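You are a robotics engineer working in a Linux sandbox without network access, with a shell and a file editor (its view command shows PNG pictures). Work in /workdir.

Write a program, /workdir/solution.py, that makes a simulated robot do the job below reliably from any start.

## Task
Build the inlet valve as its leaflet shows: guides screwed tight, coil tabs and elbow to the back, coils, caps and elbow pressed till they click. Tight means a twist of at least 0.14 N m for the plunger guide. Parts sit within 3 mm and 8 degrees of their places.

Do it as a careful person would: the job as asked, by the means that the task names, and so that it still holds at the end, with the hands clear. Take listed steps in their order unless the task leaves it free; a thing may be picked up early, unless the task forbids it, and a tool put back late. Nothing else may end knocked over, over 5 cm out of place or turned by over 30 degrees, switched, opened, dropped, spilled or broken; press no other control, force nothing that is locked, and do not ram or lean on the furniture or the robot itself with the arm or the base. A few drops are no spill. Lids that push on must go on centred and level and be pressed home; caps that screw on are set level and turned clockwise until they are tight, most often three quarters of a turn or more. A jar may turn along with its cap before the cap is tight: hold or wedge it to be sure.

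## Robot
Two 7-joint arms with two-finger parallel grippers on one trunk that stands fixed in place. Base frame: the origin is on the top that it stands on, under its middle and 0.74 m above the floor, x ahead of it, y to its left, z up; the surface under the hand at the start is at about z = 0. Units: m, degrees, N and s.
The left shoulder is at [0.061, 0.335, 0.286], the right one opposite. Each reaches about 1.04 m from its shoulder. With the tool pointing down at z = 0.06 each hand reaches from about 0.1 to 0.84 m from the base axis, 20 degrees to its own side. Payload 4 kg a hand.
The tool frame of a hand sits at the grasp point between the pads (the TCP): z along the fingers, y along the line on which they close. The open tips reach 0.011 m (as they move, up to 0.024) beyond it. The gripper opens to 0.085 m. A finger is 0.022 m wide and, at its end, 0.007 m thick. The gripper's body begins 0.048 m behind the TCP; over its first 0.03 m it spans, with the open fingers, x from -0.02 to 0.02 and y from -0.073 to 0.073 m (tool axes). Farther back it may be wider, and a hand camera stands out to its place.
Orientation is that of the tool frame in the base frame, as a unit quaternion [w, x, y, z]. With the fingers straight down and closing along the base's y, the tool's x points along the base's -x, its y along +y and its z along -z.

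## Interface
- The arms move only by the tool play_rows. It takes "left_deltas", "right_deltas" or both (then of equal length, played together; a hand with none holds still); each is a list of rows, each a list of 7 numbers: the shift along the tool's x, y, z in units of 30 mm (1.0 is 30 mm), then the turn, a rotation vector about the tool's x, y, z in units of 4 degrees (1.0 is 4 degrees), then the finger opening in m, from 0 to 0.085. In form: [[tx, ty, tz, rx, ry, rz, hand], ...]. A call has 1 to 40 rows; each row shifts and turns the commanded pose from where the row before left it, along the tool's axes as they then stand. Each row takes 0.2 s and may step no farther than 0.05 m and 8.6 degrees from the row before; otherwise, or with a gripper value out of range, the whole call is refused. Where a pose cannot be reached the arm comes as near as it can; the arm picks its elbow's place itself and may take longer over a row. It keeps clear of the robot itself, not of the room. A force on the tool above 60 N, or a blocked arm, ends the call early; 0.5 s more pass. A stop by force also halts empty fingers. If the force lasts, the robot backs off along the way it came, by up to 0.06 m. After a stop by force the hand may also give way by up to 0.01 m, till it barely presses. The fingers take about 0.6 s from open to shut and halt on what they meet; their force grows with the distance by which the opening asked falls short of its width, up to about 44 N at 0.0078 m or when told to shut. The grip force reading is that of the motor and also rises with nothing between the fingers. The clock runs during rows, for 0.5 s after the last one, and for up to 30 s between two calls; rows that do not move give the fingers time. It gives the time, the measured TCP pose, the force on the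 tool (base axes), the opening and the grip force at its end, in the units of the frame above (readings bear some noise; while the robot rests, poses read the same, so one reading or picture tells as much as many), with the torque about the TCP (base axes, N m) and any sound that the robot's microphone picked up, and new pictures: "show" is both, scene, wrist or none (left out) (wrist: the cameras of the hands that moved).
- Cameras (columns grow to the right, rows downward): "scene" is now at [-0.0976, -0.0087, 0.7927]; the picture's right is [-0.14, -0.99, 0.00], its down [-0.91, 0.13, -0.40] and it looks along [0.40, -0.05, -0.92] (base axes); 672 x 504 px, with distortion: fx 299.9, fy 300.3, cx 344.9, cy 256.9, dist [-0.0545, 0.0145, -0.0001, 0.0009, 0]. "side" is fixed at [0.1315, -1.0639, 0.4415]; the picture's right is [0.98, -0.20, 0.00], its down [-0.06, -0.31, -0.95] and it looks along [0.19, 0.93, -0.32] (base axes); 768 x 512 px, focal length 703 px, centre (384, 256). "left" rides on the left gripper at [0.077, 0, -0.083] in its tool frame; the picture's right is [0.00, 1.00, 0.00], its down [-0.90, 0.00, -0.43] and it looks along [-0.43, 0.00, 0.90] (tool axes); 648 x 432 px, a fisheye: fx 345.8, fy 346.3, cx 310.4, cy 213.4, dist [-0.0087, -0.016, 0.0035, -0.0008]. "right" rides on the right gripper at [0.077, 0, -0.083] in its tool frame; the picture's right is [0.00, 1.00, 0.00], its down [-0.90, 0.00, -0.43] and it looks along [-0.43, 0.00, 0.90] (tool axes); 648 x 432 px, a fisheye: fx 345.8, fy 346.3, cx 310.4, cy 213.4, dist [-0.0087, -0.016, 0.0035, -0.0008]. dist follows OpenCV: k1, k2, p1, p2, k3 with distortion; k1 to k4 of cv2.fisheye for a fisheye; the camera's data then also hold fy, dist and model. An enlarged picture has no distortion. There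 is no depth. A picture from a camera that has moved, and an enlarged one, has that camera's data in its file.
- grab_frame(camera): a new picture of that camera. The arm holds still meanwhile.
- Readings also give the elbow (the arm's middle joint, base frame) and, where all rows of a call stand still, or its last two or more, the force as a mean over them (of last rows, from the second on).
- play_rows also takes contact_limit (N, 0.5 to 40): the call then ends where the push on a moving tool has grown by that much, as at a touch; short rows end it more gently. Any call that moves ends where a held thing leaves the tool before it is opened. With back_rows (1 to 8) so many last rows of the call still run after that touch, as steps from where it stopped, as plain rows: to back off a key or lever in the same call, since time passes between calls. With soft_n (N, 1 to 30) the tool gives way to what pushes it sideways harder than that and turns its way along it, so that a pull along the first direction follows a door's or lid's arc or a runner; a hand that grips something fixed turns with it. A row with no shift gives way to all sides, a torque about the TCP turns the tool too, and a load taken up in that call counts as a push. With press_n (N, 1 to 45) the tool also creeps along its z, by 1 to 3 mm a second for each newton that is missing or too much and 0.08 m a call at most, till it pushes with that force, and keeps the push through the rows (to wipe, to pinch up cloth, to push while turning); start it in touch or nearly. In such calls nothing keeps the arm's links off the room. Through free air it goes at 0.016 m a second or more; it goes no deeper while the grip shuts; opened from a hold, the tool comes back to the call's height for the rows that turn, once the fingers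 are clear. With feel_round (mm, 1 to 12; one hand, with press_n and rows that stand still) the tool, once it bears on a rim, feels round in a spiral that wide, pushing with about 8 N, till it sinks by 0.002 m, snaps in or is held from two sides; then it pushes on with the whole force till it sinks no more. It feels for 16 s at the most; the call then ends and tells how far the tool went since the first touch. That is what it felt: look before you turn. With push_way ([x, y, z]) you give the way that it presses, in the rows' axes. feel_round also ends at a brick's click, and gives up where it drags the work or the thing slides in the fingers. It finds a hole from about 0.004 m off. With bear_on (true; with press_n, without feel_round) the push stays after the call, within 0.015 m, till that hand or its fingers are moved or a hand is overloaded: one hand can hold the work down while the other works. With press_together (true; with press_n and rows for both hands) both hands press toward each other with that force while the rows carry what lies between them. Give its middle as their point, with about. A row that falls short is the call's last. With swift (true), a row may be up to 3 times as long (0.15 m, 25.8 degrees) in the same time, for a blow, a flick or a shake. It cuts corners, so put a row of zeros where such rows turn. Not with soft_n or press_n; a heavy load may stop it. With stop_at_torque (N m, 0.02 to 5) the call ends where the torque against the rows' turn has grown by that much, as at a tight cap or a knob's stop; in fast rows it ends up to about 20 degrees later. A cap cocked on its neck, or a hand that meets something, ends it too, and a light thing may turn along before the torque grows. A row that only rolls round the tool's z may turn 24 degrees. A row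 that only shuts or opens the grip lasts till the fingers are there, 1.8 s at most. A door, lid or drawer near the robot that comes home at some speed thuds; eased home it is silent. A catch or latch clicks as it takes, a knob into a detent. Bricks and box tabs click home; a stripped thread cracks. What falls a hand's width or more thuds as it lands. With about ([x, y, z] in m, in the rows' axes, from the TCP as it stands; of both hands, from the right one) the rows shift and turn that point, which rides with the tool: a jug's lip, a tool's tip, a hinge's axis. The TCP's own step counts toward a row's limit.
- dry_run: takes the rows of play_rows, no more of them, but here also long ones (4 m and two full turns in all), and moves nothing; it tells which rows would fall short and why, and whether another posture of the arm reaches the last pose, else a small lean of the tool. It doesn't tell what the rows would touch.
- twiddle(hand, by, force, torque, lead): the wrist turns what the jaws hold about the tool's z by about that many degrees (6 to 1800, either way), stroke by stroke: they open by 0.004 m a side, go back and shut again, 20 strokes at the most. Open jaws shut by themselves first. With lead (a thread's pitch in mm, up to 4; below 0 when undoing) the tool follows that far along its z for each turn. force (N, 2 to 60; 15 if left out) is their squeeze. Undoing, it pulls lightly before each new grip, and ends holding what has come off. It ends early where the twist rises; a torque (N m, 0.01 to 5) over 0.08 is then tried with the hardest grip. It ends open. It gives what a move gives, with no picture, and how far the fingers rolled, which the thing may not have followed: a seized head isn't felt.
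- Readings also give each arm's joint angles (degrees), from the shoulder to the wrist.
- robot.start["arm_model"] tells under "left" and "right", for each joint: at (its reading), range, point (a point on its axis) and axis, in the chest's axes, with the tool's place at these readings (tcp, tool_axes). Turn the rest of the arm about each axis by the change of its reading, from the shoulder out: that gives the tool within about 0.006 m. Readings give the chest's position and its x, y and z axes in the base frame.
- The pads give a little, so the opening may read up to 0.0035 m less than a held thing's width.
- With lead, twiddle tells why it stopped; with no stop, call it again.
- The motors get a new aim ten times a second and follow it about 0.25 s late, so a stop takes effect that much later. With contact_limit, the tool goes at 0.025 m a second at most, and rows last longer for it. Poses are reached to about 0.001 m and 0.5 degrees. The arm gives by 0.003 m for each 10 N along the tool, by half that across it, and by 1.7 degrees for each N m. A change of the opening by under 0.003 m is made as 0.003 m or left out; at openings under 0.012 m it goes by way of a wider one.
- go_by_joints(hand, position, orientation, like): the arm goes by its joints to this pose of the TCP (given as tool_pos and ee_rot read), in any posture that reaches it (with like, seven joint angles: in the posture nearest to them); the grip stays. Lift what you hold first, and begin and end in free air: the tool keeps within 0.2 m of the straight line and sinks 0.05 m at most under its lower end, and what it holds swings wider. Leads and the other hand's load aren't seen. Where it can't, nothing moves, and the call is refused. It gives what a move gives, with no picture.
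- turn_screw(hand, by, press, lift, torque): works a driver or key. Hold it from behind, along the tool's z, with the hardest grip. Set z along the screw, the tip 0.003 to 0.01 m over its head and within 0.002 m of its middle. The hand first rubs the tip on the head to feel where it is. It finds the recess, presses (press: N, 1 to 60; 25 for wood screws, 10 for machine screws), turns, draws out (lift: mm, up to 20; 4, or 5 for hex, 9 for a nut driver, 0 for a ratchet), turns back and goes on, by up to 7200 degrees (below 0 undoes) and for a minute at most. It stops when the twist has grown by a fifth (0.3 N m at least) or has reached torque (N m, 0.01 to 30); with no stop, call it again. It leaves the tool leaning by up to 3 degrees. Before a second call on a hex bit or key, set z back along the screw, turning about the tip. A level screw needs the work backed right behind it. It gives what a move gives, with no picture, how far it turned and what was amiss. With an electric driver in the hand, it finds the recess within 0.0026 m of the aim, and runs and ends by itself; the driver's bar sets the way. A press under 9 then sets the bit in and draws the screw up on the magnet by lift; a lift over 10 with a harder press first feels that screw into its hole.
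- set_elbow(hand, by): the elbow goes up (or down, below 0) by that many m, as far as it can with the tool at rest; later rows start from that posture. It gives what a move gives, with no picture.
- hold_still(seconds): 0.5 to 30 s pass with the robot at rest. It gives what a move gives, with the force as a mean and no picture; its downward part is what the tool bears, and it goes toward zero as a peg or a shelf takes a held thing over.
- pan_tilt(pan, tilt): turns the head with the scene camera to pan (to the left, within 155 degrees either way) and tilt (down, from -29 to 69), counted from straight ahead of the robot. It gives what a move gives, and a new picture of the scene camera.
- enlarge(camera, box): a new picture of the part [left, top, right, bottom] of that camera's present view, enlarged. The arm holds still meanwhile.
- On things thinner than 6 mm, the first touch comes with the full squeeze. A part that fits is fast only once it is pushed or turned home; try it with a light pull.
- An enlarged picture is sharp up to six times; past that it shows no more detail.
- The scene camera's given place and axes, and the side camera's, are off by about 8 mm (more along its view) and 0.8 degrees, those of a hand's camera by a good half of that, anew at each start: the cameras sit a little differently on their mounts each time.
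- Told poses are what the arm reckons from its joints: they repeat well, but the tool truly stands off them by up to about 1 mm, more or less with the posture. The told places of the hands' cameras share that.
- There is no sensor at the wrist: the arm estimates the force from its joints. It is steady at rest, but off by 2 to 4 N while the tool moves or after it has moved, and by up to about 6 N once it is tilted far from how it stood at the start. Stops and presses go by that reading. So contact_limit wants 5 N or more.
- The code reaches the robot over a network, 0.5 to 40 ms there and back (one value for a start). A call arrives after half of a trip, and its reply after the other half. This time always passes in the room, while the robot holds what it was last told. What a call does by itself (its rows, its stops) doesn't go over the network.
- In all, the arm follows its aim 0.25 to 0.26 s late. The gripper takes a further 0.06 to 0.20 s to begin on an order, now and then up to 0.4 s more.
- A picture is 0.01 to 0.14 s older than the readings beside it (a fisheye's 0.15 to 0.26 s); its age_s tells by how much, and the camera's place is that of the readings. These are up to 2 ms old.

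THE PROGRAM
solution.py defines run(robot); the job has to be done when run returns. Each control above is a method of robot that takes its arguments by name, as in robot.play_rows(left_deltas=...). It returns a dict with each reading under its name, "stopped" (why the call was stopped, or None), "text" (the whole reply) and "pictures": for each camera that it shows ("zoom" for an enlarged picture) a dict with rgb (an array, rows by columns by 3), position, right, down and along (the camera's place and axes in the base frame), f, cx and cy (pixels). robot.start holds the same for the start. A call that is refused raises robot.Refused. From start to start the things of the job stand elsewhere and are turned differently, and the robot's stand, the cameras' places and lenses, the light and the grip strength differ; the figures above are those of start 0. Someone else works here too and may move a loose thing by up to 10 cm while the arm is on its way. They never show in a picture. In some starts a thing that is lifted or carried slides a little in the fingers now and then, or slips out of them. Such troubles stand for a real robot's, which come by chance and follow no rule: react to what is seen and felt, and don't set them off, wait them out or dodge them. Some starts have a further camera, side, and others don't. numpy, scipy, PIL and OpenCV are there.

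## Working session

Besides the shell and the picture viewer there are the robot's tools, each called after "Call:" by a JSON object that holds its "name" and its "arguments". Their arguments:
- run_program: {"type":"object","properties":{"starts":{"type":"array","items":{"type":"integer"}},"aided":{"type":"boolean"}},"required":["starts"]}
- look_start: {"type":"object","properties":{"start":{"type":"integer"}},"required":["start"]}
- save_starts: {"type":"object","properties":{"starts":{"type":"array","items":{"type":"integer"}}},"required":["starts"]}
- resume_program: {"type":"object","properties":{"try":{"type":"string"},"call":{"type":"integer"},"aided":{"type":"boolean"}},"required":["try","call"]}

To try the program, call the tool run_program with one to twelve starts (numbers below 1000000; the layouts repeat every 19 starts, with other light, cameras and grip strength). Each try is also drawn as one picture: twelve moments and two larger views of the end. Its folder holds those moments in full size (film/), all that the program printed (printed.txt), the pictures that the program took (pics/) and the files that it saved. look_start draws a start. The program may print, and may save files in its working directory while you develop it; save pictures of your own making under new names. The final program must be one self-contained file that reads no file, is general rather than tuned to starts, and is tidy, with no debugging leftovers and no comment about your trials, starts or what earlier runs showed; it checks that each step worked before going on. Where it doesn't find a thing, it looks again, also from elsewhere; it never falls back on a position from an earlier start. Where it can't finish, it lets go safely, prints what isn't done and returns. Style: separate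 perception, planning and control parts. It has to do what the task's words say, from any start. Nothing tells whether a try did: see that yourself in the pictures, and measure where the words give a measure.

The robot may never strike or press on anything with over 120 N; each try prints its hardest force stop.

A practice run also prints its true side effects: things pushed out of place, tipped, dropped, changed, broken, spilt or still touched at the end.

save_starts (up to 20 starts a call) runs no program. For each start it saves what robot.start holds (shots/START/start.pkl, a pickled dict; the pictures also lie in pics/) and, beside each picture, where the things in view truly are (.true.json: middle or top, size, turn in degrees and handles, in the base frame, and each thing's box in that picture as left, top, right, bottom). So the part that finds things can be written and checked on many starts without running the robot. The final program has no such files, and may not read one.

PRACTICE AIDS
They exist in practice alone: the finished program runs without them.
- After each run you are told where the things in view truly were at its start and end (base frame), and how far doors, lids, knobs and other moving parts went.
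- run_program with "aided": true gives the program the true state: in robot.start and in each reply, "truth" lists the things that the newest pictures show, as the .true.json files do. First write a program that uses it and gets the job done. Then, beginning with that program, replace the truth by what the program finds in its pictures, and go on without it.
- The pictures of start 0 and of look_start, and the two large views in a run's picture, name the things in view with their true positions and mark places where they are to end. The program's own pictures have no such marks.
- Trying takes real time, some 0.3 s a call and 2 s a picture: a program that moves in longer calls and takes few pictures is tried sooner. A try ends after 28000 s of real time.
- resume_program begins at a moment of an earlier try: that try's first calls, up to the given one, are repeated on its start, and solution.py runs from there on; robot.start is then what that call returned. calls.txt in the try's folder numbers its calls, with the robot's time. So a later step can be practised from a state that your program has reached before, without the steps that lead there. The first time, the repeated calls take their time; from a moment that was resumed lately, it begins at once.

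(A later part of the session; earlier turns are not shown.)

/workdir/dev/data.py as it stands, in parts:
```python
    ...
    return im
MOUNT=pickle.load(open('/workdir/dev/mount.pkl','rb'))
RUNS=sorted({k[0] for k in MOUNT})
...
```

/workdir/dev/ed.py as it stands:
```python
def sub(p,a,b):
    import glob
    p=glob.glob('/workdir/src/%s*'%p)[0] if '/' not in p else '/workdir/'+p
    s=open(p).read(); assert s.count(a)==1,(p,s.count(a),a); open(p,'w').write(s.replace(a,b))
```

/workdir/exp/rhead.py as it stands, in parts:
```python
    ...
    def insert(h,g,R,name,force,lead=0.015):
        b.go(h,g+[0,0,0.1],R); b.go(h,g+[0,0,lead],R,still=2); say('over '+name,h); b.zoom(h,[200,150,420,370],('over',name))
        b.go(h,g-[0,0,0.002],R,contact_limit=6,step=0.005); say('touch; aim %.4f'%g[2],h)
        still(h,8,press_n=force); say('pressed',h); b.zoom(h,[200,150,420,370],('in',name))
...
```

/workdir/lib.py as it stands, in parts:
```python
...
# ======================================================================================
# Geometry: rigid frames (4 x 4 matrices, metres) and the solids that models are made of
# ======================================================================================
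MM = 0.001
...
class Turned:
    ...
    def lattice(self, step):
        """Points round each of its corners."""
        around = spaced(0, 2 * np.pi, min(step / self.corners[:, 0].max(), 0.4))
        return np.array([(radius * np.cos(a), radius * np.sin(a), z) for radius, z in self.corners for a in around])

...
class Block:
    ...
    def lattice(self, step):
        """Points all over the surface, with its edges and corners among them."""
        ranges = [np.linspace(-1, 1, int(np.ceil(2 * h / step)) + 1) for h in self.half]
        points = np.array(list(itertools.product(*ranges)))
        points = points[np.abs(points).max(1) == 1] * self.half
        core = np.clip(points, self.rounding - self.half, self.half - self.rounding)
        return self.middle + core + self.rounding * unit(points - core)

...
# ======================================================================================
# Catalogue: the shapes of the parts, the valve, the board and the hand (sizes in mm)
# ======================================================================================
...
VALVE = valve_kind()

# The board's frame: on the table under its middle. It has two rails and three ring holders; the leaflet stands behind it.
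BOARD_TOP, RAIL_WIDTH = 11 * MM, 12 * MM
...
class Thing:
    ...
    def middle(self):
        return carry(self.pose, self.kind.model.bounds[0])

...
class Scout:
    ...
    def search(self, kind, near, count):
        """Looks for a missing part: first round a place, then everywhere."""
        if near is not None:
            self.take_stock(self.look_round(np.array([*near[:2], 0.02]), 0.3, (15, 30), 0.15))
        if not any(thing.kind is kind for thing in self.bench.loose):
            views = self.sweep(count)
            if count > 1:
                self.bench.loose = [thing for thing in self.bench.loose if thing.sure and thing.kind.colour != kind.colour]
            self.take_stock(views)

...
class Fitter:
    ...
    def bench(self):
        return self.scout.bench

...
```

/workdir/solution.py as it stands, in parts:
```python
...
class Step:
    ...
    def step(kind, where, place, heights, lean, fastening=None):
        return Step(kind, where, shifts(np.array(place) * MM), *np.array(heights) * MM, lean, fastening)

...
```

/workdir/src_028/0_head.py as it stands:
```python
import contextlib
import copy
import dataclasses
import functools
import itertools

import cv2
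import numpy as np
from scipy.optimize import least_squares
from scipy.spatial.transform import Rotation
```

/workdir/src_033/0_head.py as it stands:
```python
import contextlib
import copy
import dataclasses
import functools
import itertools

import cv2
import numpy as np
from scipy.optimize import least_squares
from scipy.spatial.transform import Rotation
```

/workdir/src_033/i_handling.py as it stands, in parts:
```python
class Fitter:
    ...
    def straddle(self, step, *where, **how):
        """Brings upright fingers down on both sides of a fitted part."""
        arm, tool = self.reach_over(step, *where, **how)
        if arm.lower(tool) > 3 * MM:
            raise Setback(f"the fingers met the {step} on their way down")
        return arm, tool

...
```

```bash
cd /workdir; cat src/c_views.py src/d_finding.py; cat build.sh; awk 'length>120{print FILENAME": "FNR": "length}' src/*; python3 -m pyflakes lib.py 2>&1 | head
```

```text
# ======================================================================================
# Perception: pictures, and fitting models to the edges in them
# ======================================================================================

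def camera_frame(picture):
    axes = np.array([picture["right"], picture["down"], picture["along"]], float).T
    return frame(Rotation.from_matrix(axes).as_matrix(), picture["position"])


@dataclasses.dataclass(eq=False)
class Raster:
    rgb: np.ndarray

    @functools.lru_cache(maxsize=6)
    def slopes(self, blur):
        """Its colour gradients (x then y) with the shadows lifted, and their noise."""
        tones = cv2.GaussianBlur(np.log(self.rgb.astype(np.float32) + 25), (0, 0), blur)
        slopes = [cv2.Sobel(tones, -1, *order, scale=blur / 8) for order in ((1, 0), (0, 1))]
        return slopes, float(np.percentile(np.linalg.norm(slopes[0][::4, ::4], axis=-1), 30))


class View:
    """An undistorted picture with the pose of its camera (x right, y down, z along the view)."""

    def __init__(self, picture, tool=None, mounting=None):
        self.rgb = np.asarray(picture["rgb"])
        self.slopes = Raster(self.rgb).slopes
        self.size = np.array(self.rgb.shape[1::-1])
        self.focal = float(picture["f"])
        self.centre = np.array([picture["cx"], picture["cy"]]) - 0.5
        self.told = camera_frame(picture)
        self.tool = tool
        self.pose = self.told if mounting is None else self.mounted(mounting)
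        self.blinds = []        # (model, pose) of the things that may stand in the way
        self.grey = None        # the board's tone in this light
        self.distance = None    # to what it is aimed at

    @property
    def eye(self):
        return self.pose[:3, 3]

    def mounted(self, mounting):
        """The pose of the view if its hand camera sits by so much off its nominal place."""
        camera = self.tool @ CAMERA_ON_TOOL
        return camera @ mounting @ inverse(camera) @ self.told

    def behind(self, *blinds):
        """The same view, with more things that may stand in the way."""
        view = copy.copy(self)
        view.blinds = [*self.blinds, *blinds]
        return view

    def moved(self, move):
        view = copy.copy(self)
        view.pose, view.blinds = move @ self.pose, [(model, move @ pose) for model, pose in self.blinds]
        return view

    def pixels(self, in_camera):
        return self.focal * in_camera[..., :2] / np.maximum(in_camera[..., 2:], 1e-3) + self.centre

    def project(self, points):
        return self.pixels(carry(inverse(self.pose), np.asarray(points)))

    def rays(self, pixels):
        flat = (np.asarray(pixels, float) - self.centre) / self.focal
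        return unit(np.concatenate([flat, np.ones_like(flat[..., :1])], -1) @ self.pose[:3, :3].T)

    def at_height(self, pixels, height):
        rays = self.rays(pixels)
        return self.eye + rays * (height - self.eye[2]) / np.minimum(rays[..., 2:], -1e-3)

    def within(self, pixels, margin=0):
        return np.all((pixels >= margin) & (pixels <= self.size - 1 - margin), axis=-1)

    def unblocked(self, points):
        """Whether each point lies in the picture with no known thing before it."""
        clear = self.within(self.project(points), 3)
        for model, pose in self.blinds:
            local = inverse(pose)
            clear[clear] = ~model.hides(carry(local, points[clear]), carry(local, self.eye))
        return clear

    def edges_across(self, pixels, normals, reach):
        """Offsets (px) and strengths (0 to 1) of the edges that cross each search line."""
        step = max(1.0, reach / 8)
        (slope_x, slope_y), noise = self.slopes(2 ** (round(2 * np.log2(step)) / 2) * 1.1)
        count = int(np.ceil(reach / step)) + 1
        offsets = np.arange(-count, count + 1) * step
        spots = (pixels[:, None] + offsets[:, None] * normals[:, None]).astype(np.float32)
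        gx, gy = (cv2.remap(g, spots, None, cv2.INTER_LINEAR) for g in (slope_x, slope_y))
        nx, ny = normals[:, None, :1], normals[:, None, 1:]
        across, along = np.linalg.norm(gx * nx + gy * ny, axis=-1), np.linalg.norm(gy * nx - gx * ny, axis=-1)
        before, here, after = across[:, :-2], across[:, 1:-1], across[:, 2:]
        peak = (here > before) & (here >= after)
        fine = 0.5 * (before - after) / np.minimum(before - 2 * here + after, -1e-9)
        power = np.maximum(here - 1.5 * along[:, 1:-1], 0) ** 2 * peak
        return offsets[1:-1] + step * fine * peak, power / (power + (0.012 + 3 * noise) ** 2)


class Sighting:
    """The visible edge points of a model at some pose, and the picture's edges near them."""

    def __init__(self, view, model, in_camera, reach):
        points, directions = model.lines(inverse(in_camera)[:3, 3])
        seen = view.unblocked(carry(view.pose @ in_camera, points))
        self.view, self.points, self.share_seen = view, points[seen], seen.mean() if len(seen) else 0.0
        spots = carry(in_camera, self.points)
        self.pixels = view.pixels(spots)
        run = view.pixels(carry(in_camera, self.points + 1e-4 * directions[seen])) - self.pixels
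        self.scale = view.focal / max(np.median(spots[:, 2]) if len(spots) else 1.0, 0.02)
        self.normals = unit(run[:, ::-1] * (1, -1))
        self.lengths = np.minimum(np.linalg.norm(run, axis=1) / (1e-4 * self.scale), 1.0)
        self.offsets = self.strengths = np.zeros((0, 1))
        if len(spots):
            self.offsets, self.strengths = view.edges_across(self.pixels, self.normals, max(reach * self.scale, 3))

    def moved(self, in_camera):
        """How far (px) each edge point goes across its edge when the model takes another pose."""
        return np.sum((self.view.pixels(carry(in_camera, self.points)) - self.pixels) * self.normals, axis=1)

    def match(self, moved, spread):
        """For each edge point: the way (px) to the picture's edges, and how sure that is."""
        gaps = self.offsets - moved[:, None]
        weights = self.strengths * np.exp(-0.5 * (gaps / max(spread * self.scale, 0.8)) ** 2)
        total = weights.sum(1)
        return (weights * gaps).sum(1) / (total + 1e-9), self.lengths * np.minimum(total, 1.0)

    def support(self, moved):
        """The share of the edges that the picture bears out, with all directions counting alike."""
        angles = np.arctan2(self.normals[:, 1], self.normals[:, 0])
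        bins = np.cos(angles - np.arange(8)[:, None] * np.pi / 8) ** 8
        return np.mean(bins @ self.match(moved, 0.25 * MM)[1] / np.maximum(bins @ self.lengths, 3.0))


def fit_edges(subjects, poses_for, loose, reaches, start=None):
    """Finds the unknowns that lay models' edges on their pictures' edges.

    subjects is a list of (view, model); poses_for(unknowns) gives each model's pose in its
    camera; loose tells how far each unknown may be expected to stray from zero; reaches are
    the ever shorter distances over which edges are sought. Returns the unknowns and, for each
    subject, the share of its edges that the picture bears out.
    """
    loose = np.asarray(loose, float)
    unknowns = np.zeros(len(loose)) if start is None else np.array(start, float)
    for reach in reaches:
        poses = poses_for(unknowns)
        sightings = [Sighting(view, model, pose, reach) for (view, model), pose in zip(subjects, poses)]
        nudged = [poses_for(unknowns + 1e-5 * axis) for axis in np.eye(len(loose))]
        slopes = [np.stack([s.moved(other[i]) for other in nudged], 1) / 1e-5 for i, s in enumerate(sightings)]
        change = np.zeros(len(loose))
        for spread in reach * np.array([0.6, 0.6, 0.5, 0.4, 0.3, 0.3]):
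            normal, pull = np.diag(loose ** -2.0), -(unknowns + change) / loose ** 2
            for sighting, slope in zip(sightings, slopes):
                gaps, weights = sighting.match(slope @ change, spread)
                weights = weights / max(3 * spread * sighting.scale, 2.0) ** 2
                normal = normal + slope.T @ (slope * weights[:, None])
                pull = pull + slope.T @ (weights * gaps)
            change += 1.3 * np.linalg.solve(normal, pull)
        unknowns = unknowns + change
    return unknowns, np.array([sighting.support(slope @ change) for sighting, slope in zip(sightings, slopes)])


def find_board(views, cell):
    """The rough pose of the board, a grey rectangle within reach and with wood round it, or None."""
    xs, ys = np.arange(-0.1, 0.8, cell), np.arange(-0.8, 0.8, cell)
    floor = np.stack(np.broadcast_arrays(xs[:, None], ys, BOARD_TOP), -1)
    total, count = np.zeros((2, len(xs), len(ys)), np.float32)
    for view in views:
        tones = np.log(view.rgb.astype(np.float32) + 10)
        pixels = view.project(floor).astype(np.float32)
        seen = view.within(pixels)
        total += seen * cv2.remap(cv2.GaussianBlur(tones[..., 0] - tones[..., 2], (0, 0), 1.5), pixels, None,
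                                  cv2.INTER_LINEAR)
        count += seen
    warmth = total / np.maximum(count, 1)
    wood = np.where(count > 0, ramp(warmth, *np.percentile(warmth[count > 0], (35, 75))), 0.3).astype(np.float32)
    grey_half = BOARD_HALF[::-1] - (RAIL_WIDTH, 0)
    inner, outer = (2 * np.rint((grey_half + rim) / cell).astype(int) + 1 for rim in (0, 40 * MM))
    best, best_score = None, 0.3
    for yaw in range(-12, 13):
        grid = carry(turn("z", yaw), floor)
        turned = cv2.remap(wood, np.float32((grid[..., 1::-1] - (ys[0], xs[0])) / cell), None, cv2.INTER_LINEAR)
        inside, whole = (cv2.boxFilter(turned, -1, tuple(size), normalize=False) for size in (inner, outer))
        score = (whole - inside) / (outer.prod() - inner.prod()) - 2 * inside / inner.prod()
        score[np.any(np.abs(floor[..., :2] - (0.35, 0)) > (0.2, 0.35), axis=-1)] = 0
        where = np.unravel_index(score.argmax(), score.shape)
        if score[where] > best_score:
            best, best_score = shift(*grid[where][:2]) @ turn("z", yaw), score[where]
    return best


def slid(pose, unknowns):
    """A pose moved along its own x and y and turned about its own z."""
    return pose @ small_move(np.array([unknowns[0], unknowns[1], 0, 0, 0, unknowns[2]]))


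def refine_board(board, views):
    """The board fitted to the views. A rail's two edges look alike, so the fit is begun from either side too."""
    places = [np.eye(4), *(place for _, place in HOLDERS)]
    subjects = [(view, model) for view in views for model in (BOARD, *(kind.model for kind, _ in HOLDERS))]
    cameras = np.array([inverse(view.pose) for view in views])

    def poses_for(unknowns):
        return (cameras[:, None] @ slid(board, unknowns) @ places).reshape(-1, 4, 4)

    fits = [fit_edges(subjects, poses_for, (10 * MM, 10 * MM, 0.05), np.array([8, 5, 3, 1.5]) * MM, (0, y, 0))
            for y in (0, -RAIL_WIDTH, RAIL_WIDTH)]
    return slid(board, max(fits, key=lambda fit: fit[1].sum())[0])


# How far a fit may shift (x, y, z) and turn (about x, y, z) a thing.
SLIDING = (4 * MM, 4 * MM, 0.05 * MM, 1e-3, 1e-3, 0.3)
TUMBLING = (4 * MM, 4 * MM, 2 * MM, 0.2, 0.2, 0.2)
ASTRAY = (10 * MM, 10 * MM, 10 * MM, 0.03, 0.03, 0.1)
LEVEL = (4 * MM, 4 * MM, 1 * MM, 1e-3, 1e-3, 0.05)
PINCHED = (2 * MM, 0.8 * MM, 0.2 * MM, 0.006, 0.03, 0.01)
SEATED = (0.3 * MM, 0.3 * MM, 2 * MM, 0.05, 0.05, 0.1)


def fit_thing(thing, views, reaches, loose, axes=None):
    """A thing fitted to the edges in the views; it shifts along and turns about these axes, else the base's."""
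    pivot = frame(None if axes is None else axes[:3, :3], thing.middle)
    cameras, own = [inverse(view.pose) @ pivot for view in views], inverse(pivot) @ thing.pose
    unknowns, support = fit_edges([(view, thing.kind.model) for view in views],
                                  lambda u: cameras @ small_move(u) @ own, loose, np.array(reaches) * MM)
    return Thing(thing.kind, pivot @ small_move(unknowns) @ own, support.mean())


def find_valve(view, kind, near, reach):
    """The valve as one view shows it within reach of a place, though its camera is not calibrated; or None."""
    clues, (points, normals, paints) = Clues(view), kind.model.skin(7 * MM)
    chosen = (normals[:, 2] > 0) & np.isin(paints, list(PAINTS))
    layers = np.array([list(PAINTS).index(paint) for paint in paints[chosen]]) * clues.maps[0].size
    worth = normals[chosen, 2] * np.where(paints[chosen] == "white", 0.2, 1.0)
    offsets = spaced(-reach, reach, 5 * MM)
    poses = shifts([(near[0] + x, near[1] + y, BOARD_TOP) for x in offsets for y in offsets])
    poses = np.vstack([poses @ turn("z", yaw) for yaw in range(-24, 25, 6)])
    shown = np.maximum(clues.maps, 0)
    scores = np.concatenate([shown.take(layers + clues.places(view.project(carry(some, points[chosen]))),
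                                        mode="clip") @ worth for some in np.array_split(poses, 60)])
    for _ in range(4):
        best = poses[scores.argmax()]
        found = fit_thing(Thing(kind, best), [view], (9, 6, 4, 4, 2.5, 1.5), ASTRAY)
        if found.support > 0.4 and found.tilt < 5:
            return found
        scores[np.linalg.norm(poses[:, :3, 3] - best[:3, 3], axis=1) < 8 * MM] = -np.inf
    return None


def on_board(valve):
    return dataclasses.replace(valve, pose=shift(*valve.pose[:2, 3], BOARD_TOP) @ turn("z", heading(valve.pose)))


def calibrate(views, valve):
    """How a hand camera sits on its mount, from several views of the valve; and the valve. None if they disagree."""
    seen = [find_valve(view, VALVE, valve.pose[:3, 3], 45 * MM) for view in views]
    if not all(seen):
        return None
    marks, loose = VALVE.model.floor.lattice(1.0), np.array([10 * MM, 10 * MM, 0.05, 4 * MM, 4 * MM, 8 * MM, *[0.01] * 3])

    def poses_for(u):
        return [inverse(view.mounted(small_move(u[3:]))) @ slid(valve.pose, u) for view in views]

    def errors(u):
        return np.concatenate([(view.pixels(carry(pose, marks)) - view.project(carry(found.pose, marks))).ravel() / 6
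                               for view, pose, found in zip(views, poses_for(u), seen)] + [u / loose])

    start = least_squares(errors, np.zeros(len(loose)), x_scale=loose).x
    unknowns, support = fit_edges([(view, VALVE.model) for view in views], poses_for, loose,
                                  np.array([4, 2.5, 1.5, 1.5, 1, 1]) * MM, start)
    if support.mean() < 0.42 or support.min() < 0.18:
        return None
    return small_move(unknowns[3:]), Thing(VALVE, slid(valve.pose, unknowns), support.min())
#!/bin/sh
# build.sh            -> solution.py (final form)
# build.sh dev/x.py   -> solution.py with the dev file(s) appended
cd /workdir
cat src/0_head.py src/[a-z]_*.py > lib.py
cat lib.py "$@" > solution.py
python3 -c "import ast;ast.parse(open('solution.py').read())" && wc -l solution.py
src/b_catalogue.py: 137: 122
src/d_finding.py: 99: 122
src/h_scouting.py: 133: 123
python3.13: No module named pyflakes
```

```bash
cd /workdir; cp -r src src_035; git --version >/dev/null 2>&1; mv src/d_bench.py src/b_world.py; cat > /tmp/e.py <<'EOF'
import sys,re,glob; sys.path.insert(0,'/workdir/dev')
from ed import sub
BAR='# '+'='*86+'\n'
def head(p,title):
    p=glob.glob('/workdir/src/%s*'%p)[0]; s=open(p).read().lstrip('\n')
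    if s.startswith('# ===='): s=s.split(BAR,2)[2].lstrip('\n')
    open(p,'w').write('\n\n'+BAR+'# '+title+'\n'+BAR+'\n'+s)
head('a_','Geometry: rigid frames (4 x 4 matrices, metres) and the solids that models are made of')
head('b_cat','Catalogue: the shapes of the parts, the valve, the board and the hand (sizes in mm)')
head('b_world','World model: where things are thought to be')
head('c_','Perception, part 1: pictures, and fitting models to the edges in them')
head('d_finding','Perception, part 2: the board, the valve, and how the hand cameras sit on their mounts')
head('d_spotting','Perception, part 3: spotting loose parts by their paints and outlines')
head('d_studying','Perception, part 4: close looks at parts on the bench, in the fingers and in the valve')
head('e_','Planning, part 1: what the arms can reach, where to look from, and routes')
head('f_plans','Planning, part 2: how to take a part, where to put it, and how to reach it in the valve')
head('g_','Control, part 1: moving an arm, gripping and taking pictures')
head('h_','Control, part 2: looking round')
head('i_','Control, part 3: handling the parts')
open('/workdir/src/0_head.py','w').write('''"""Builds the inlet valve as its leaflet shows.

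The hand cameras find the valve and the parts by fitting models to their pictures. Each part is
taken, turned over or stood up if need be, set in, fastened and checked before the next one.
After a setback the hands are cleared and things are looked at anew.
"""

'''+open('/workdir/src/0_head.py').read().rstrip('\n')+'\n')
sub('b_cat',"# The board's frame: on the table under its middle. It has two rails and three ring holders; the leaflet stands behind it.","# The board's frame: on the table under its middle. It has two rails and three ring holders.\n# The leaflet stands behind it, before the wall.")
sub('d_finding',"    marks, loose = VALVE.model.floor.lattice(1.0), np.array([10 * MM, 10 * MM, 0.05, 4 * MM, 4 * MM, 8 * MM, *[0.01] * 3])","    marks = VALVE.model.floor.lattice(1.0)\n    loose = np.array([10 * MM, 10 * MM, 0.05, 4 * MM, 4 * MM, 8 * MM, 0.01, 0.01, 0.01])")
sub('h_',"""                self.bench.loose = [thing for thing in self.bench.loose if thing.sure and thing.kind.colour != kind.colour]""","""                self.bench.loose = [thing for thing in self.bench.loose
                                    if thing.sure and thing.kind.colour != kind.colour]""")
sub('c_',"""        self.view, self.points, self.share_seen = view, points[seen], seen.mean() if len(seen) else 0.0""","""        self.view, self.points = view, points[seen]""")
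EOF
grep -n share_seen src/* dev/*.py | head; python3 /tmp/e.py; sh build.sh; python3 - <<'EOF'
import ast,re,collections
s=open('/workdir/lib.py').read(); t=ast.parse(s)
names=collections.Counter(re.findall(r'[A-Za-z_]\w*',s))
defs=set()
for n in ast.walk(t):
    if isinstance(n,(ast.FunctionDef,ast.ClassDef)): defs.add(n.name)
    if isinstance(n,ast.Name) and isinstance(n.ctx,ast.Store): defs.add(n.id)
    if isinstance(n,ast.Attribute) and isinstance(n.ctx,ast.Store): defs.add(n.attr)
print([d for d in defs if names[d]<2])
for f in ast.walk(t):
    if isinstance(f,ast.FunctionDef):
        loads={n.id for n in ast.walk(f) if isinstance(n,ast.Name) and isinstance(n.ctx,ast.Load)}
        st={n.id for n in ast.walk(f) if isinstance(n,ast.Name) and isinstance(n.ctx,ast.Store)}|{a.arg for a in f.args.args}
        u=st-loads-{'_','self','cls'}
        if u: print(f.name,u)
print([i+1 for i,l in enumerate(s.split('\n')) if len(l)>120]); print(re.findall(r'\n\n\n\n+',s))
EOF
head -30 solution.py
```

```text
src/c_views.py:108:        self.view, self.points, self.share_seen = view, points[seen], seen.mean() if len(seen) else 0.0
2591 solution.py
['__str__', '__call__']
turn_true {'tool'}
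withdraw {'attempt'}
[]
['\n\n\n\n\n']
"""Builds the inlet valve as its leaflet shows.

The hand cameras find the valve and the parts by fitting models to their pictures. Each part is
taken, turned over or stood up if need be, set in, fastened and checked before the next one.
After a setback the hands are cleared and things are looked at anew.
"""




# ======================================================================================
# Geometry: rigid frames (4 x 4 matrices, metres) and the solids that models are made of
# ======================================================================================

MM = 0.001
UP = np.array([0.0, 0.0, 1.0])


def unit(v):
    v = np.asarray(v, float)
    return v / np.maximum(np.linalg.norm(v, axis=-1, keepdims=True), 1e-12)


def frame(rotation=None, position=(0.0, 0.0, 0.0)):
    result = np.eye(4)
    if rotation is not None:
        result[:3, :3] = rotation
    result[:3, 3] = position
    return result
```

```bash
cd /workdir && cat src/0_head.py && echo ------- && cat src_035/0_head.py && cat build.sh && ls src dev && grep -n "def turn_true" -A25 src/j_job.py src/i_handling.py | head -60
```

```text
"""Builds the inlet valve as its leaflet shows.

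The hand cameras find the valve and the parts by fitting models to their pictures. Each part is
taken, turned over or stood up if need be, set in, fastened and checked before the next one.
After a setback the hands are cleared and things are looked at anew.
"""


-------
import contextlib
import copy
import dataclasses
import functools
import itertools

import cv2
import numpy as np
from scipy.optimize import least_squares
from scipy.spatial.transform import Rotation


#!/bin/sh
# build.sh            -> solution.py (final form)
# build.sh dev/x.py   -> solution.py with the dev file(s) appended
cd /workdir
cat src/0_head.py src/[a-z]_*.py > lib.py
cat lib.py "$@" > solution.py
python3 -c "import ast;ast.parse(open('solution.py').read())" && wc -l solution.py
dev:
collect.py
data.py
depth.py
ed.py
loads.pkl
loads.py
mount.pkl
rec.py
s_plunger.py
s_stats.py
show_spots.py
spots.pkl
st_plot.py
studies.py
studies_a.pkl
studies_b.pkl
studies_c.pkl
studies_d.pkl
sv.py
t_board.py
t_cal.py
t_chain.py
t_coil.py
t_col.py
t_plan.py
t_refine.py
t_route.py
t_spot.py
t_state.py
t_valve.py
vthr.py
x_hop.py
x_room.py
zv.py

src:
0_head.py
a_geometry.py
b_catalogue.py
b_world.py
c_views.py
d_finding.py
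d_spotting.py
d_studying.py
e_kinematics.py
f_planning.py
f_plans.py
g_control.py
h_scouting.py
i_handling.py
j_job.py
src/i_handling.py:135:    def turn_true(self, step, misfit):
src/i_handling.py-136-        """Takes the part by its sides where it sits, and turns it to face the back."""
src/i_handling.py-137-        width = step.kind.side_width
src/i_handling.py-138-        arm, tool = self.straddle(step, step.kind.height + misfit.height - 15 * MM, width + 12 * MM,
src/i_handling.py-139-                                  swing=misfit.turned, headings=(misfit.turned, misfit.turned + 180))
src/i_handling.py-140-        arm.grip(width - 5 * MM)
src/i_handling.py-141-        arm.play(arm.moves([arm.pose @ turn("z", misfit.turned)], swing=3) + [np.zeros(6)])
src/i_handling.py-142-        arm.grip(width + 12 * MM)
src/i_handling.py-143-        arm.rise(35 * MM)
src/i_handling.py-144-
src/i_handling.py-145-    def press(self, step, forces):
src/i_handling.py-146-        """Presses on the part's top with the finger tips, ever harder, until it clicks."""
src/i_handling.py-147-        arm, tool = self.reach_over(step, step.kind.height, step.kind.press_opening)
src/i_handling.py-148-        highest = step.proud + (4 * MM if step.fastening else 8 * MM)
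src/i_handling.py-149-        if arm.lower(raised(tool, -1 * MM), highest) > highest:
src/i_handling.py-150-            raise Setback(f"the fingers met the {step} too high up")
src/i_handling.py-151-        for force in forces:
src/i_handling.py-152-            arm.press(min(force, 45))
src/i_handling.py-153-            if force > 45:
src/i_handling.py-154-                arm.follow([raised(arm.pose, (45 - force) * ARM_GIVE)], MM)
src/i_handling.py-155-            if self.scout.heard_click():
src/i_handling.py-156-                break
src/i_handling.py-157-        arm.rise(30 * MM)
src/i_handling.py-158-
src/i_handling.py-159-    def screw_home(self, step):
src/i_handling.py-160-        """Spins the guide down by its stem."""
```

```bash
cd /workdir && python3 - <<'E'
doc=open('src/0_head.py').read().rstrip()+"\n"
imp=open('src_035/0_head.py').read().strip()+"\n"
open('src/0_head.py','w').write(doc+"\n"+imp)
s=open('src/i_handling.py').read()
old="""        arm, tool = self.straddle(step, step.kind.height + misfit.height - 15 * MM, width + 12 * MM,
                                  swing=misfit.turned, headings=(misfit.turned, misfit.turned + 180))
"""
new="""        arm, _ = self.straddle(step, step.kind.height + misfit.height - 15 * MM, width + 12 * MM,
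                               swing=misfit.turned, headings=(misfit.turned, misfit.turned + 180))
"""
assert old in s
open('src/i_handling.py','w').write(s.replace(old,new))
E
sh build.sh && head -40 solution.py && python3 -c "import lib; print('ok')" && python3 -m pyflakes solution.py 2>&1 | head; cp -r src src_036
```

```text
2600 solution.py
"""Builds the inlet valve as its leaflet shows.

The hand cameras find the valve and the parts by fitting models to their pictures. Each part is
taken, turned over or stood up if need be, set in, fastened and checked before the next one.
After a setback the hands are cleared and things are looked at anew.
"""

import contextlib
import copy
import dataclasses
import functools
import itertools

import cv2
import numpy as np
from scipy.optimize import least_squares
from scipy.spatial.transform import Rotation


# ======================================================================================
# Geometry: rigid frames (4 x 4 matrices, metres) and the solids that models are made of
# ======================================================================================

MM = 0.001
UP = np.array([0.0, 0.0, 1.0])


def unit(v):
    v = np.asarray(v, float)
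    return v / np.maximum(np.linalg.norm(v, axis=-1, keepdims=True), 1e-12)


def frame(rotation=None, position=(0.0, 0.0, 0.0)):
    result = np.eye(4)
    if rotation is not None:
        result[:3, :3] = rotation
    result[:3, 3] = position
    return result


ok
python3.13: No module named pyflakes
```

```bash
cd /workdir && cat dev/rec.py && cat src/j_job.py
```

```text
# ---- development only ----
import pickle, time, traceback, resource
np.set_printoptions(precision=2, suppress=True, linewidth=200)
ELB = []
KINDS = LOOSE_KINDS[:6] + [h[0] for h in HOLDERS[:2]] + LOOSE_KINDS[6:]
LOG, TXT, NOW = [], open('log.txt', 'w'), dict(t=0.0, n=0, truth=None)
def say(*a): print('%6.1f %4.0f' % (NOW['t'], time.process_time()), *a, file=TXT, flush=True)
def mm(x): return np.round(np.array(x) * 1000, 1)
def mv(a, b): return (move_between(a, b) * [1e3, 1e3, 1e3, 57.3, 57.3, 57.3]).round(1)
def tell(t): return 'None' if t is None else '%s@%s tilt %.0f hd %.0f sup %.2f sh %.2f' % (t.kind.name, mm(t.middle), t.tilt, heading(t.pose), t.support, t.share)
def wrap(owner, name, after=None, before=None):
    old = owner[name] if isinstance(owner, dict) else getattr(owner, name)
    def new(*a, **k):
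        if before: before(*a, **k)
        r = old(*a, **k)
        if after: after(r, *a, **k)
        return r
    owner.__setitem__(name, new) if isinstance(owner, dict) else setattr(owner, name, new)
def on_call(r, arm, control, **k):
    NOW['t'] = r.get('t', NOW['t']); NOW['n'] += 1; NOW['truth'] = r.get('truth', NOW['truth'])
    opts = {a: b for a, b in k.items() if a not in ('left_deltas', 'right_deltas', 'hand', 'push_way', 'box', 'camera', 'position', 'orientation', 'like')}
    if abs(arm.angles[2]) > 35 and abs(arm.angles[1]) > 15 and opts: say('  SWIVEL', arm.side, control, arm.angles.round(), mm(arm.reading('elbow')))
    if control == 'go_by_joints' and not r.get('stopped') and not r.get('heard'):
        e = arm.reading("joint angles") - k['like']
        if np.abs(e).max() > 10 and abs(k['like'][1]) > 8: say('  HOPERR', arm.side, e.round(), np.round(k['like']))
        return
    if control == 'dry_run':
        NOW['n'] -= 0
        if r.get(arm.side + ' hand would fall short'): say('  dry', str(r.get(arm.side + ' hand would fall short')).split('(row')[-1][:28], 'J')
    elif control == 'set_elbow': pass
    elif opts or r.get('stopped') or r.get('heard') or control == 'go_by_joints':
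        say('  #%d' % NOW['n'], arm.side[0], control, opts, mm(arm.pose[:3, 3]), 'F', arm.reading('ft_force'), 'Tz', arm.reading('wrist_torque')[2], 'w', mm(arm.reading('width')), 'g', arm.reading('grasp_force'), 'STOP ' + r['stopped'][:70] if r.get('stopped') else '', 'HEARD %s' % r['heard'] if r.get('heard') else '', 'rolled %s' % r['fingers rolled'] if 'fingers rolled' in r else '')
def on_picture(view, arm, bench, target, radius):
    v = dict(view.__dict__); v['rgb'] = cv2.imencode('.jpg', np.ascontiguousarray(view.rgb), [1, 95, cv2.IMWRITE_JPEG_SAMPLING_FACTOR, 0x111111])[1].tobytes(); v['blinds'] = []; del v['slopes']
    view.index = len(LOG)
    LOG.append(dict(side=arm.side, view=v, truth=arm.readings.get('truth'), gap=arm.gap, target=target, board=bench.board, valve=bench.valve and bench.valve.pose, t=NOW['t'], fitted=[LEAFLET.index(s) for s in NOW['job'].scout.fitted], load=arm.load and (KINDS.index(arm.load.kind), arm.load.pose), fits=[]))
def mark(views, *things):
    for v in views: LOG[v.index]['fits'] += [(KINDS.index(t.kind), t.pose) for t in things if t]
    return 'v%s' % [v.index for v in views]
def true_near(t):
    T = [x for x in NOW['truth'] or [] if t.kind.name.split()[-1] in x['name'] and x['name'] != 'plunger guide' * (t.kind is PLUNGER)]
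    x = min(T, key=lambda x: np.linalg.norm(t.middle - x['centre']), default=None)
    return '' if x is None else 'TRUE %s tilt %s yaw %s' % (mm(x['centre']), x['tilt'], x['yaw'])
G = globals()
wrap(Arm, 'call', on_call); wrap(Arm, 'picture', on_picture)
wrap(Arm, 'grip', lambda r, arm, o: say('  grip', mm(o), '->', mm(r), 'g', arm.reading('grasp_force'), 'F', arm.reading('ft_force'), 'Tz', arm.reading('wrist_torque')[2], 'dT %.2f' % (NOW['tz'] - arm.reading('wrist_torque')[2])), lambda arm, o: NOW.update(tz=arm.reading('wrist_torque')[2]))
wrap(Job, 'run', before=lambda job: NOW.update(job=job))
wrap(Job, 'do', before=lambda job, a, step: say('=== DO', step, 'attempt', a, 'call', NOW['n'], 'MB', resource.getrusage(0).ru_maxrss // 1000))
def on_setback(e, m):
    say('!!! SETBACK', m, 'call', NOW['n'])
    b = NOW['job'].scout.bench
    if b: STATES.append(dict(m=m, n=NOW['n'], board=b.board, valve=b.valve and b.valve.pose, fitted=[LEAFLET.index(s) for s in NOW['job'].scout.fitted], loose=[(KINDS.index(t.kind), t.pose) for t in b.loose], readings={k: v for k, v in NOW['job'].scout.arms[0].readings.items() if k != 'pictures'}, goal=NOW.get('goal'), arms=[(a.opening, a.held_width, a.load and (KINDS.index(a.load.kind), a.load.pose)) for a in NOW['job'].scout.arms]))
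STATES = []
wrap(Setback, '__init__', before=on_setback)
wrap(Arm, 'travel', before=lambda arm, b, g, *a: NOW.update(goal=(arm.side, g)))
wrap(G, 'calibrate', lambda r, views, v: say('calibrate', r and mv(np.eye(4), r[0]), r and tell(r[1])))
wrap(G, 'study', lambda r, views, b, e: say('study', mark(views, *best_of(r)), '; '.join(tell(t) for t in best_of(r))))
wrap(G, 'glimpse', lambda r, view, b: mark([view], *r))
wrap(Scout, 'take_stock', lambda r, s, v: say('stock', 'wanting', {k.name: s.wanting(k) for k in LOOSE_KINDS if s.wanting(k)}))
wrap(G, 'plan_next', lambda p, *a: say('plan', p and '%s final %s lean %.0f/%.0f open %s/%s cost %.1f goal %s grip %s' % (p.arm.side, p.final, lean(p.thing.pose @ p.grip), lean(p.goal @ p.grip), mm(p.opening), mm(p.release), p.cost, mm(p.goal[:3, 3]), mm(p.grip[:3, 3])), p and true_near(p.thing)))
def true_off(t, R):
    T = [x for x in NOW['truth'] or [] if t.kind.name.split()[-1] in x['name'] and x['name'] != 'plunger guide' * (t.kind is PLUNGER)]
    p = t.kind.model.skin(2 * MM)[0]; c = carry(t.pose, (p.min(0) + p.max(0)) / 2)
    x = min(T, key=lambda x: np.linalg.norm(c - x['centre']), default=None)
    return '' if x is None else 'true-it %s tilt %s/%.0f' % (mm((x['centre'] - c) @ R), x['tilt'], t.tilt)
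wrap(G, 'follow_valve', lambda r, v, view: say('  valve', mark([view]), r and mv(v.pose, r.pose)[[0, 1, 2, 5]], r and round(r.support, 2)))
wrap(G, 'follow_load', lambda r, l, view: say('  load', mark([view], r and Thing(r.kind, view.tool @ r.pose)), r and mm(r.middle - l.middle), r and round(apart(l.pose, r.pose)[1]), r and round(r.support, 2), true_off(Thing(l.kind, view.tool @ (r or l).pose), view.tool[:3, :3])))
wrap(Misfit, 'engaged', lambda r, m, s: say('  engaged', r, mm([m.across, m.height]), np.round([m.tilt, m.turned], 1)))
wrap(Scout, 'review', lambda m, *a: m and say('  misfit', mm([m.across, m.height]), np.round([m.tilt, m.turned], 1)))
wrap(G, 'seated_part', lambda r, s, v, o, views: say('  seated', mark(views, r), tell(r), true_near(r or Thing(s.kind, v.pose @ s.home))))
wrap(G, 'seems_gone', lambda r, s, *a: r and say('  DOUBT', s))
wrap(G, 'fit_thing', lambda r, t, views, reaches, loose, *a: reaches == (3, 2, 1) and loose is SLIDING and len(views) == 1 and say('  hoverfit', mark(views, r), mm(r.middle - t.middle), round(r.support, 2), 'was', round(t.support, 2)))
wrap(Arm, 'lower', lambda r, arm, goal, *a: say('  lower', mv(goal, arm.pose)))
real_run = run
def run(robot):
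    try: real_run(robot)
    except Exception: say(traceback.format_exc()); print("EXC")
    finally: say('END', [(t['name'][-9:], t['centre'], t['tilt'], t['yaw']) for t in NOW['truth'] or []]); pickle.dump(LOG, open('log.pkl', 'wb')); pickle.dump(STATES, open('states.pkl', 'wb')); pickle.dump(ELB, open('elb.pkl', 'wb'))


# ======================================================================================
# The job: the leaflet's steps in their order, each checked before the next
# ======================================================================================

class Job:
    ATTEMPTS = 8

    def __init__(self, robot):
        self.scout = Scout(robot)
        self.fitter = Fitter(self.scout)
        self.begun, self.done = set(), set()

    def persist(self, action, *arguments):
        """Repeats an action after each setback, with the hands cleared in between."""
        for attempt in range(self.ATTEMPTS):
            self.scout.dice.unrest = min(0.6 * attempt, 2.0)
            try:
                if attempt and self.scout.bench:
                    self.fitter.clear_hands()
                return action(attempt, *arguments)
            except Setback as setback:
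                print(f"Setback: {setback}.")
        raise Setback("too many setbacks")

    def run(self):
        self.persist(lambda attempt: self.scout.get_bearings())
        for step in LEAFLET + [step for step in LEAFLET if not covered(step, LEAFLET)]:
            self.persist(self.do, step)
            for doubted in self.scout.doubted:
                self.persist(self.do, doubted)

    def do(self, attempt, step):
        """Does what a step still needs."""
        scout, fitter = self.scout, self.fitter
        misfit = scout.review(step) if step in self.begun else None
        if step in self.done:
            if misfit and misfit.at_home:
                return
            if not attempt:
                raise Setback(f"the {step} seems to have left its home")
            self.done.remove(step)
            scout.forget_sounds()
        if step not in scout.fitted:
            self.bring(step, attempt)
            scout.set_fitted([*scout.fitted, step])
        elif not step.fastening and not misfit.at_home:
            fitter.press(step, (8, 15))
        if not step.kind.round:
            self.align(step)
        if step.fastening == "click":
            fitter.press(step, (18, 30, 45, 55))
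            if not scout.heard_click() and attempt < 2:
                raise Setback(f"the {step} did not click")
        elif step.fastening == "screw":
            fitter.screw_home(step)
            fitter.tighten(step)
        misfit = scout.review(step)
        if not misfit or not misfit.at_home:
            raise Setback(f"the {step} is not at home")
        self.done.add(step)

    def align(self, step):
        for _ in range(4):
            misfit = self.scout.review(step)
            if misfit is None:
                raise Setback(f"the {step} is not in its place")
            if abs(misfit.turned) < 3:
                return
            self.fitter.turn_true(step, misfit)
        raise Setback(f"the {step} does not come to face the back")

    def bring(self, step, attempt):
        """Finds a part, moves it until it is handy, and sets it in."""
        scout, fitter = self.scout, self.fitter
        for moves in range(6):
            thing = self.find(step, attempt)
            plan = plan_next(scout.arms, scout.bench, thing, step, scout.dice, 2 + moves)
            if plan is None and attempt:
                thing, plan = self.plan_room(thing)
            if plan is None:
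                raise Setback(f"there is no way to take the {thing.kind.name}")
            fitter.take(plan, thing)
            if plan.final:
                self.begun.add(step)
                return fitter.set_in(plan, step)
            fitter.put_down(plan)
            scout.dice.unrest += 0.3 * moves
        raise Setback(f"the {step.kind.name} cannot be made handy")

    def plan_room(self, crowded):
        """A neighbour of a thing that cannot be taken, and the plan that moves it aside."""
        scout = self.scout
        for gap, thing in scout.bench.neighbours(crowded):
            step = next(step for step in LEAFLET if step.kind is thing.kind)
            plan = gap < 30 * MM and plan_next(scout.arms, scout.bench, thing, step, scout.dice, 2, due=False)
            if plan:
                return thing, plan
        return crowded, None

    def find(self, step, attempt):
        """A part for the step, freshly seen from close by."""
        scout, kind = self.scout, step.kind
        near = self.fitter.last_place
        for count in range(4):
            known = [thing for thing in scout.bench.loose if thing.kind is kind]
            if known:
                thing = known[-1 - attempt % len(known)]
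                near = thing.middle
                found = [other for other in scout.inspect(thing) if other.kind is kind]
                if found:
                    return min(found, key=lambda other: np.linalg.norm(other.middle - near))
            scout.search(kind, near, count)
        raise Setback(f"no {kind.name} is to be seen")

    def withdraw(self, attempt):
        self.fitter.clear_hands()
        self.scout.use(None)

    def finish(self):
        with contextlib.suppress(Setback):
            if self.scout.bench:
                self.persist(self.withdraw)
        missing = [str(step) for step in LEAFLET if step not in self.done]
        print("Not done: " + ", ".join(missing) if missing else "The valve is built.")


def run(robot):
    job = Job(robot)
    try:
        job.run()
    except Setback as setback:
        print(f"Giving up: {setback}.")
    finally:
        job.finish()
```

```bash
cd /workdir && timeout 300 python3 dev/t_coil.py 2>&1 | tail -12; sh build.sh dev/rec.py; python3 -c "print([(s,s%19) for s in range(304,323)])"
```

```text
CASE [ 0.4243 -0.2673  0.027 ] 90.0 -104.0
  right final False lean 1/1 cost 15.0 open 48 goal [ 0.367 -0.298  0.027] tilt 90 spin -104 grip [  3. -10.  16.] closing [ 0.  0. -1.]  2.3s
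  left final False lean 36/40 cost 10.3 open 48 goal [ 0.352 -0.295  0.027] tilt 90 spin -180 grip [ 11. -10.  16.] closing [ 0.  0. -1.]  0.9s
  left final False lean 40/50 cost 5.6 open 48 goal [ 0.428 -0.324  0.011] tilt 0 spin -180 grip [12. -0. 28.] closing [-0. -1.  0.]  0.5s
  right final True lean 0/0 cost 0.4 open 48 goal [ 0.285 -0.046  0.071] tilt 0 spin -180 grip [ 0.  0. 31.] closing [0.5 0.9 0. ]  0.2s
CASE [ 0.316  -0.2857  0.0267] 90.0 -135.0
  right final False lean 30/15 cost 8.1 open 48 goal [ 0.455 -0.347  0.027] tilt 90 spin -180 grip [14. -4. 16.] closing [ 0.  0. -1.]  2.7s
  left final False lean 40/50 cost 4.5 open 48 goal [ 0.254 -0.286  0.011] tilt 0 spin -180 grip [12. -0. 28.] closing [-0. -1.  0.]  0.5s
  left final True lean 0/0 cost 0.1 open 48 goal [ 0.285 -0.046  0.071] tilt 0 spin -180 grip [ 0.  0. 31.] closing [-0. -1.  0.]  0.2s
CASE [ 0.2891 -0.2919  0.027 ] 90.0 165.0
  left final False lean 40/50 cost 3.7 open 48 goal [ 0.446 -0.346  0.011] tilt 0 spin -180 grip [11.  3. 31.] closing [ 0.3 -1.   0. ]  0.5s
  right final True lean 0/0 cost 0.4 open 48 goal [ 0.285 -0.046  0.071] tilt 0 spin -180 grip [ 0.  0. 31.] closing [0. 1. 0.]  0.2s
2680 solution.py
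[(304, 0), (305, 1), (306, 2), (307, 3), (308, 4), (309, 5), (310, 6), (311, 7), (312, 8), (313, 9), (314, 10), (315, 11), (316, 12), (317, 13), (318, 14), (319, 15), (320, 16), (321, 17), (322, 18)]
```

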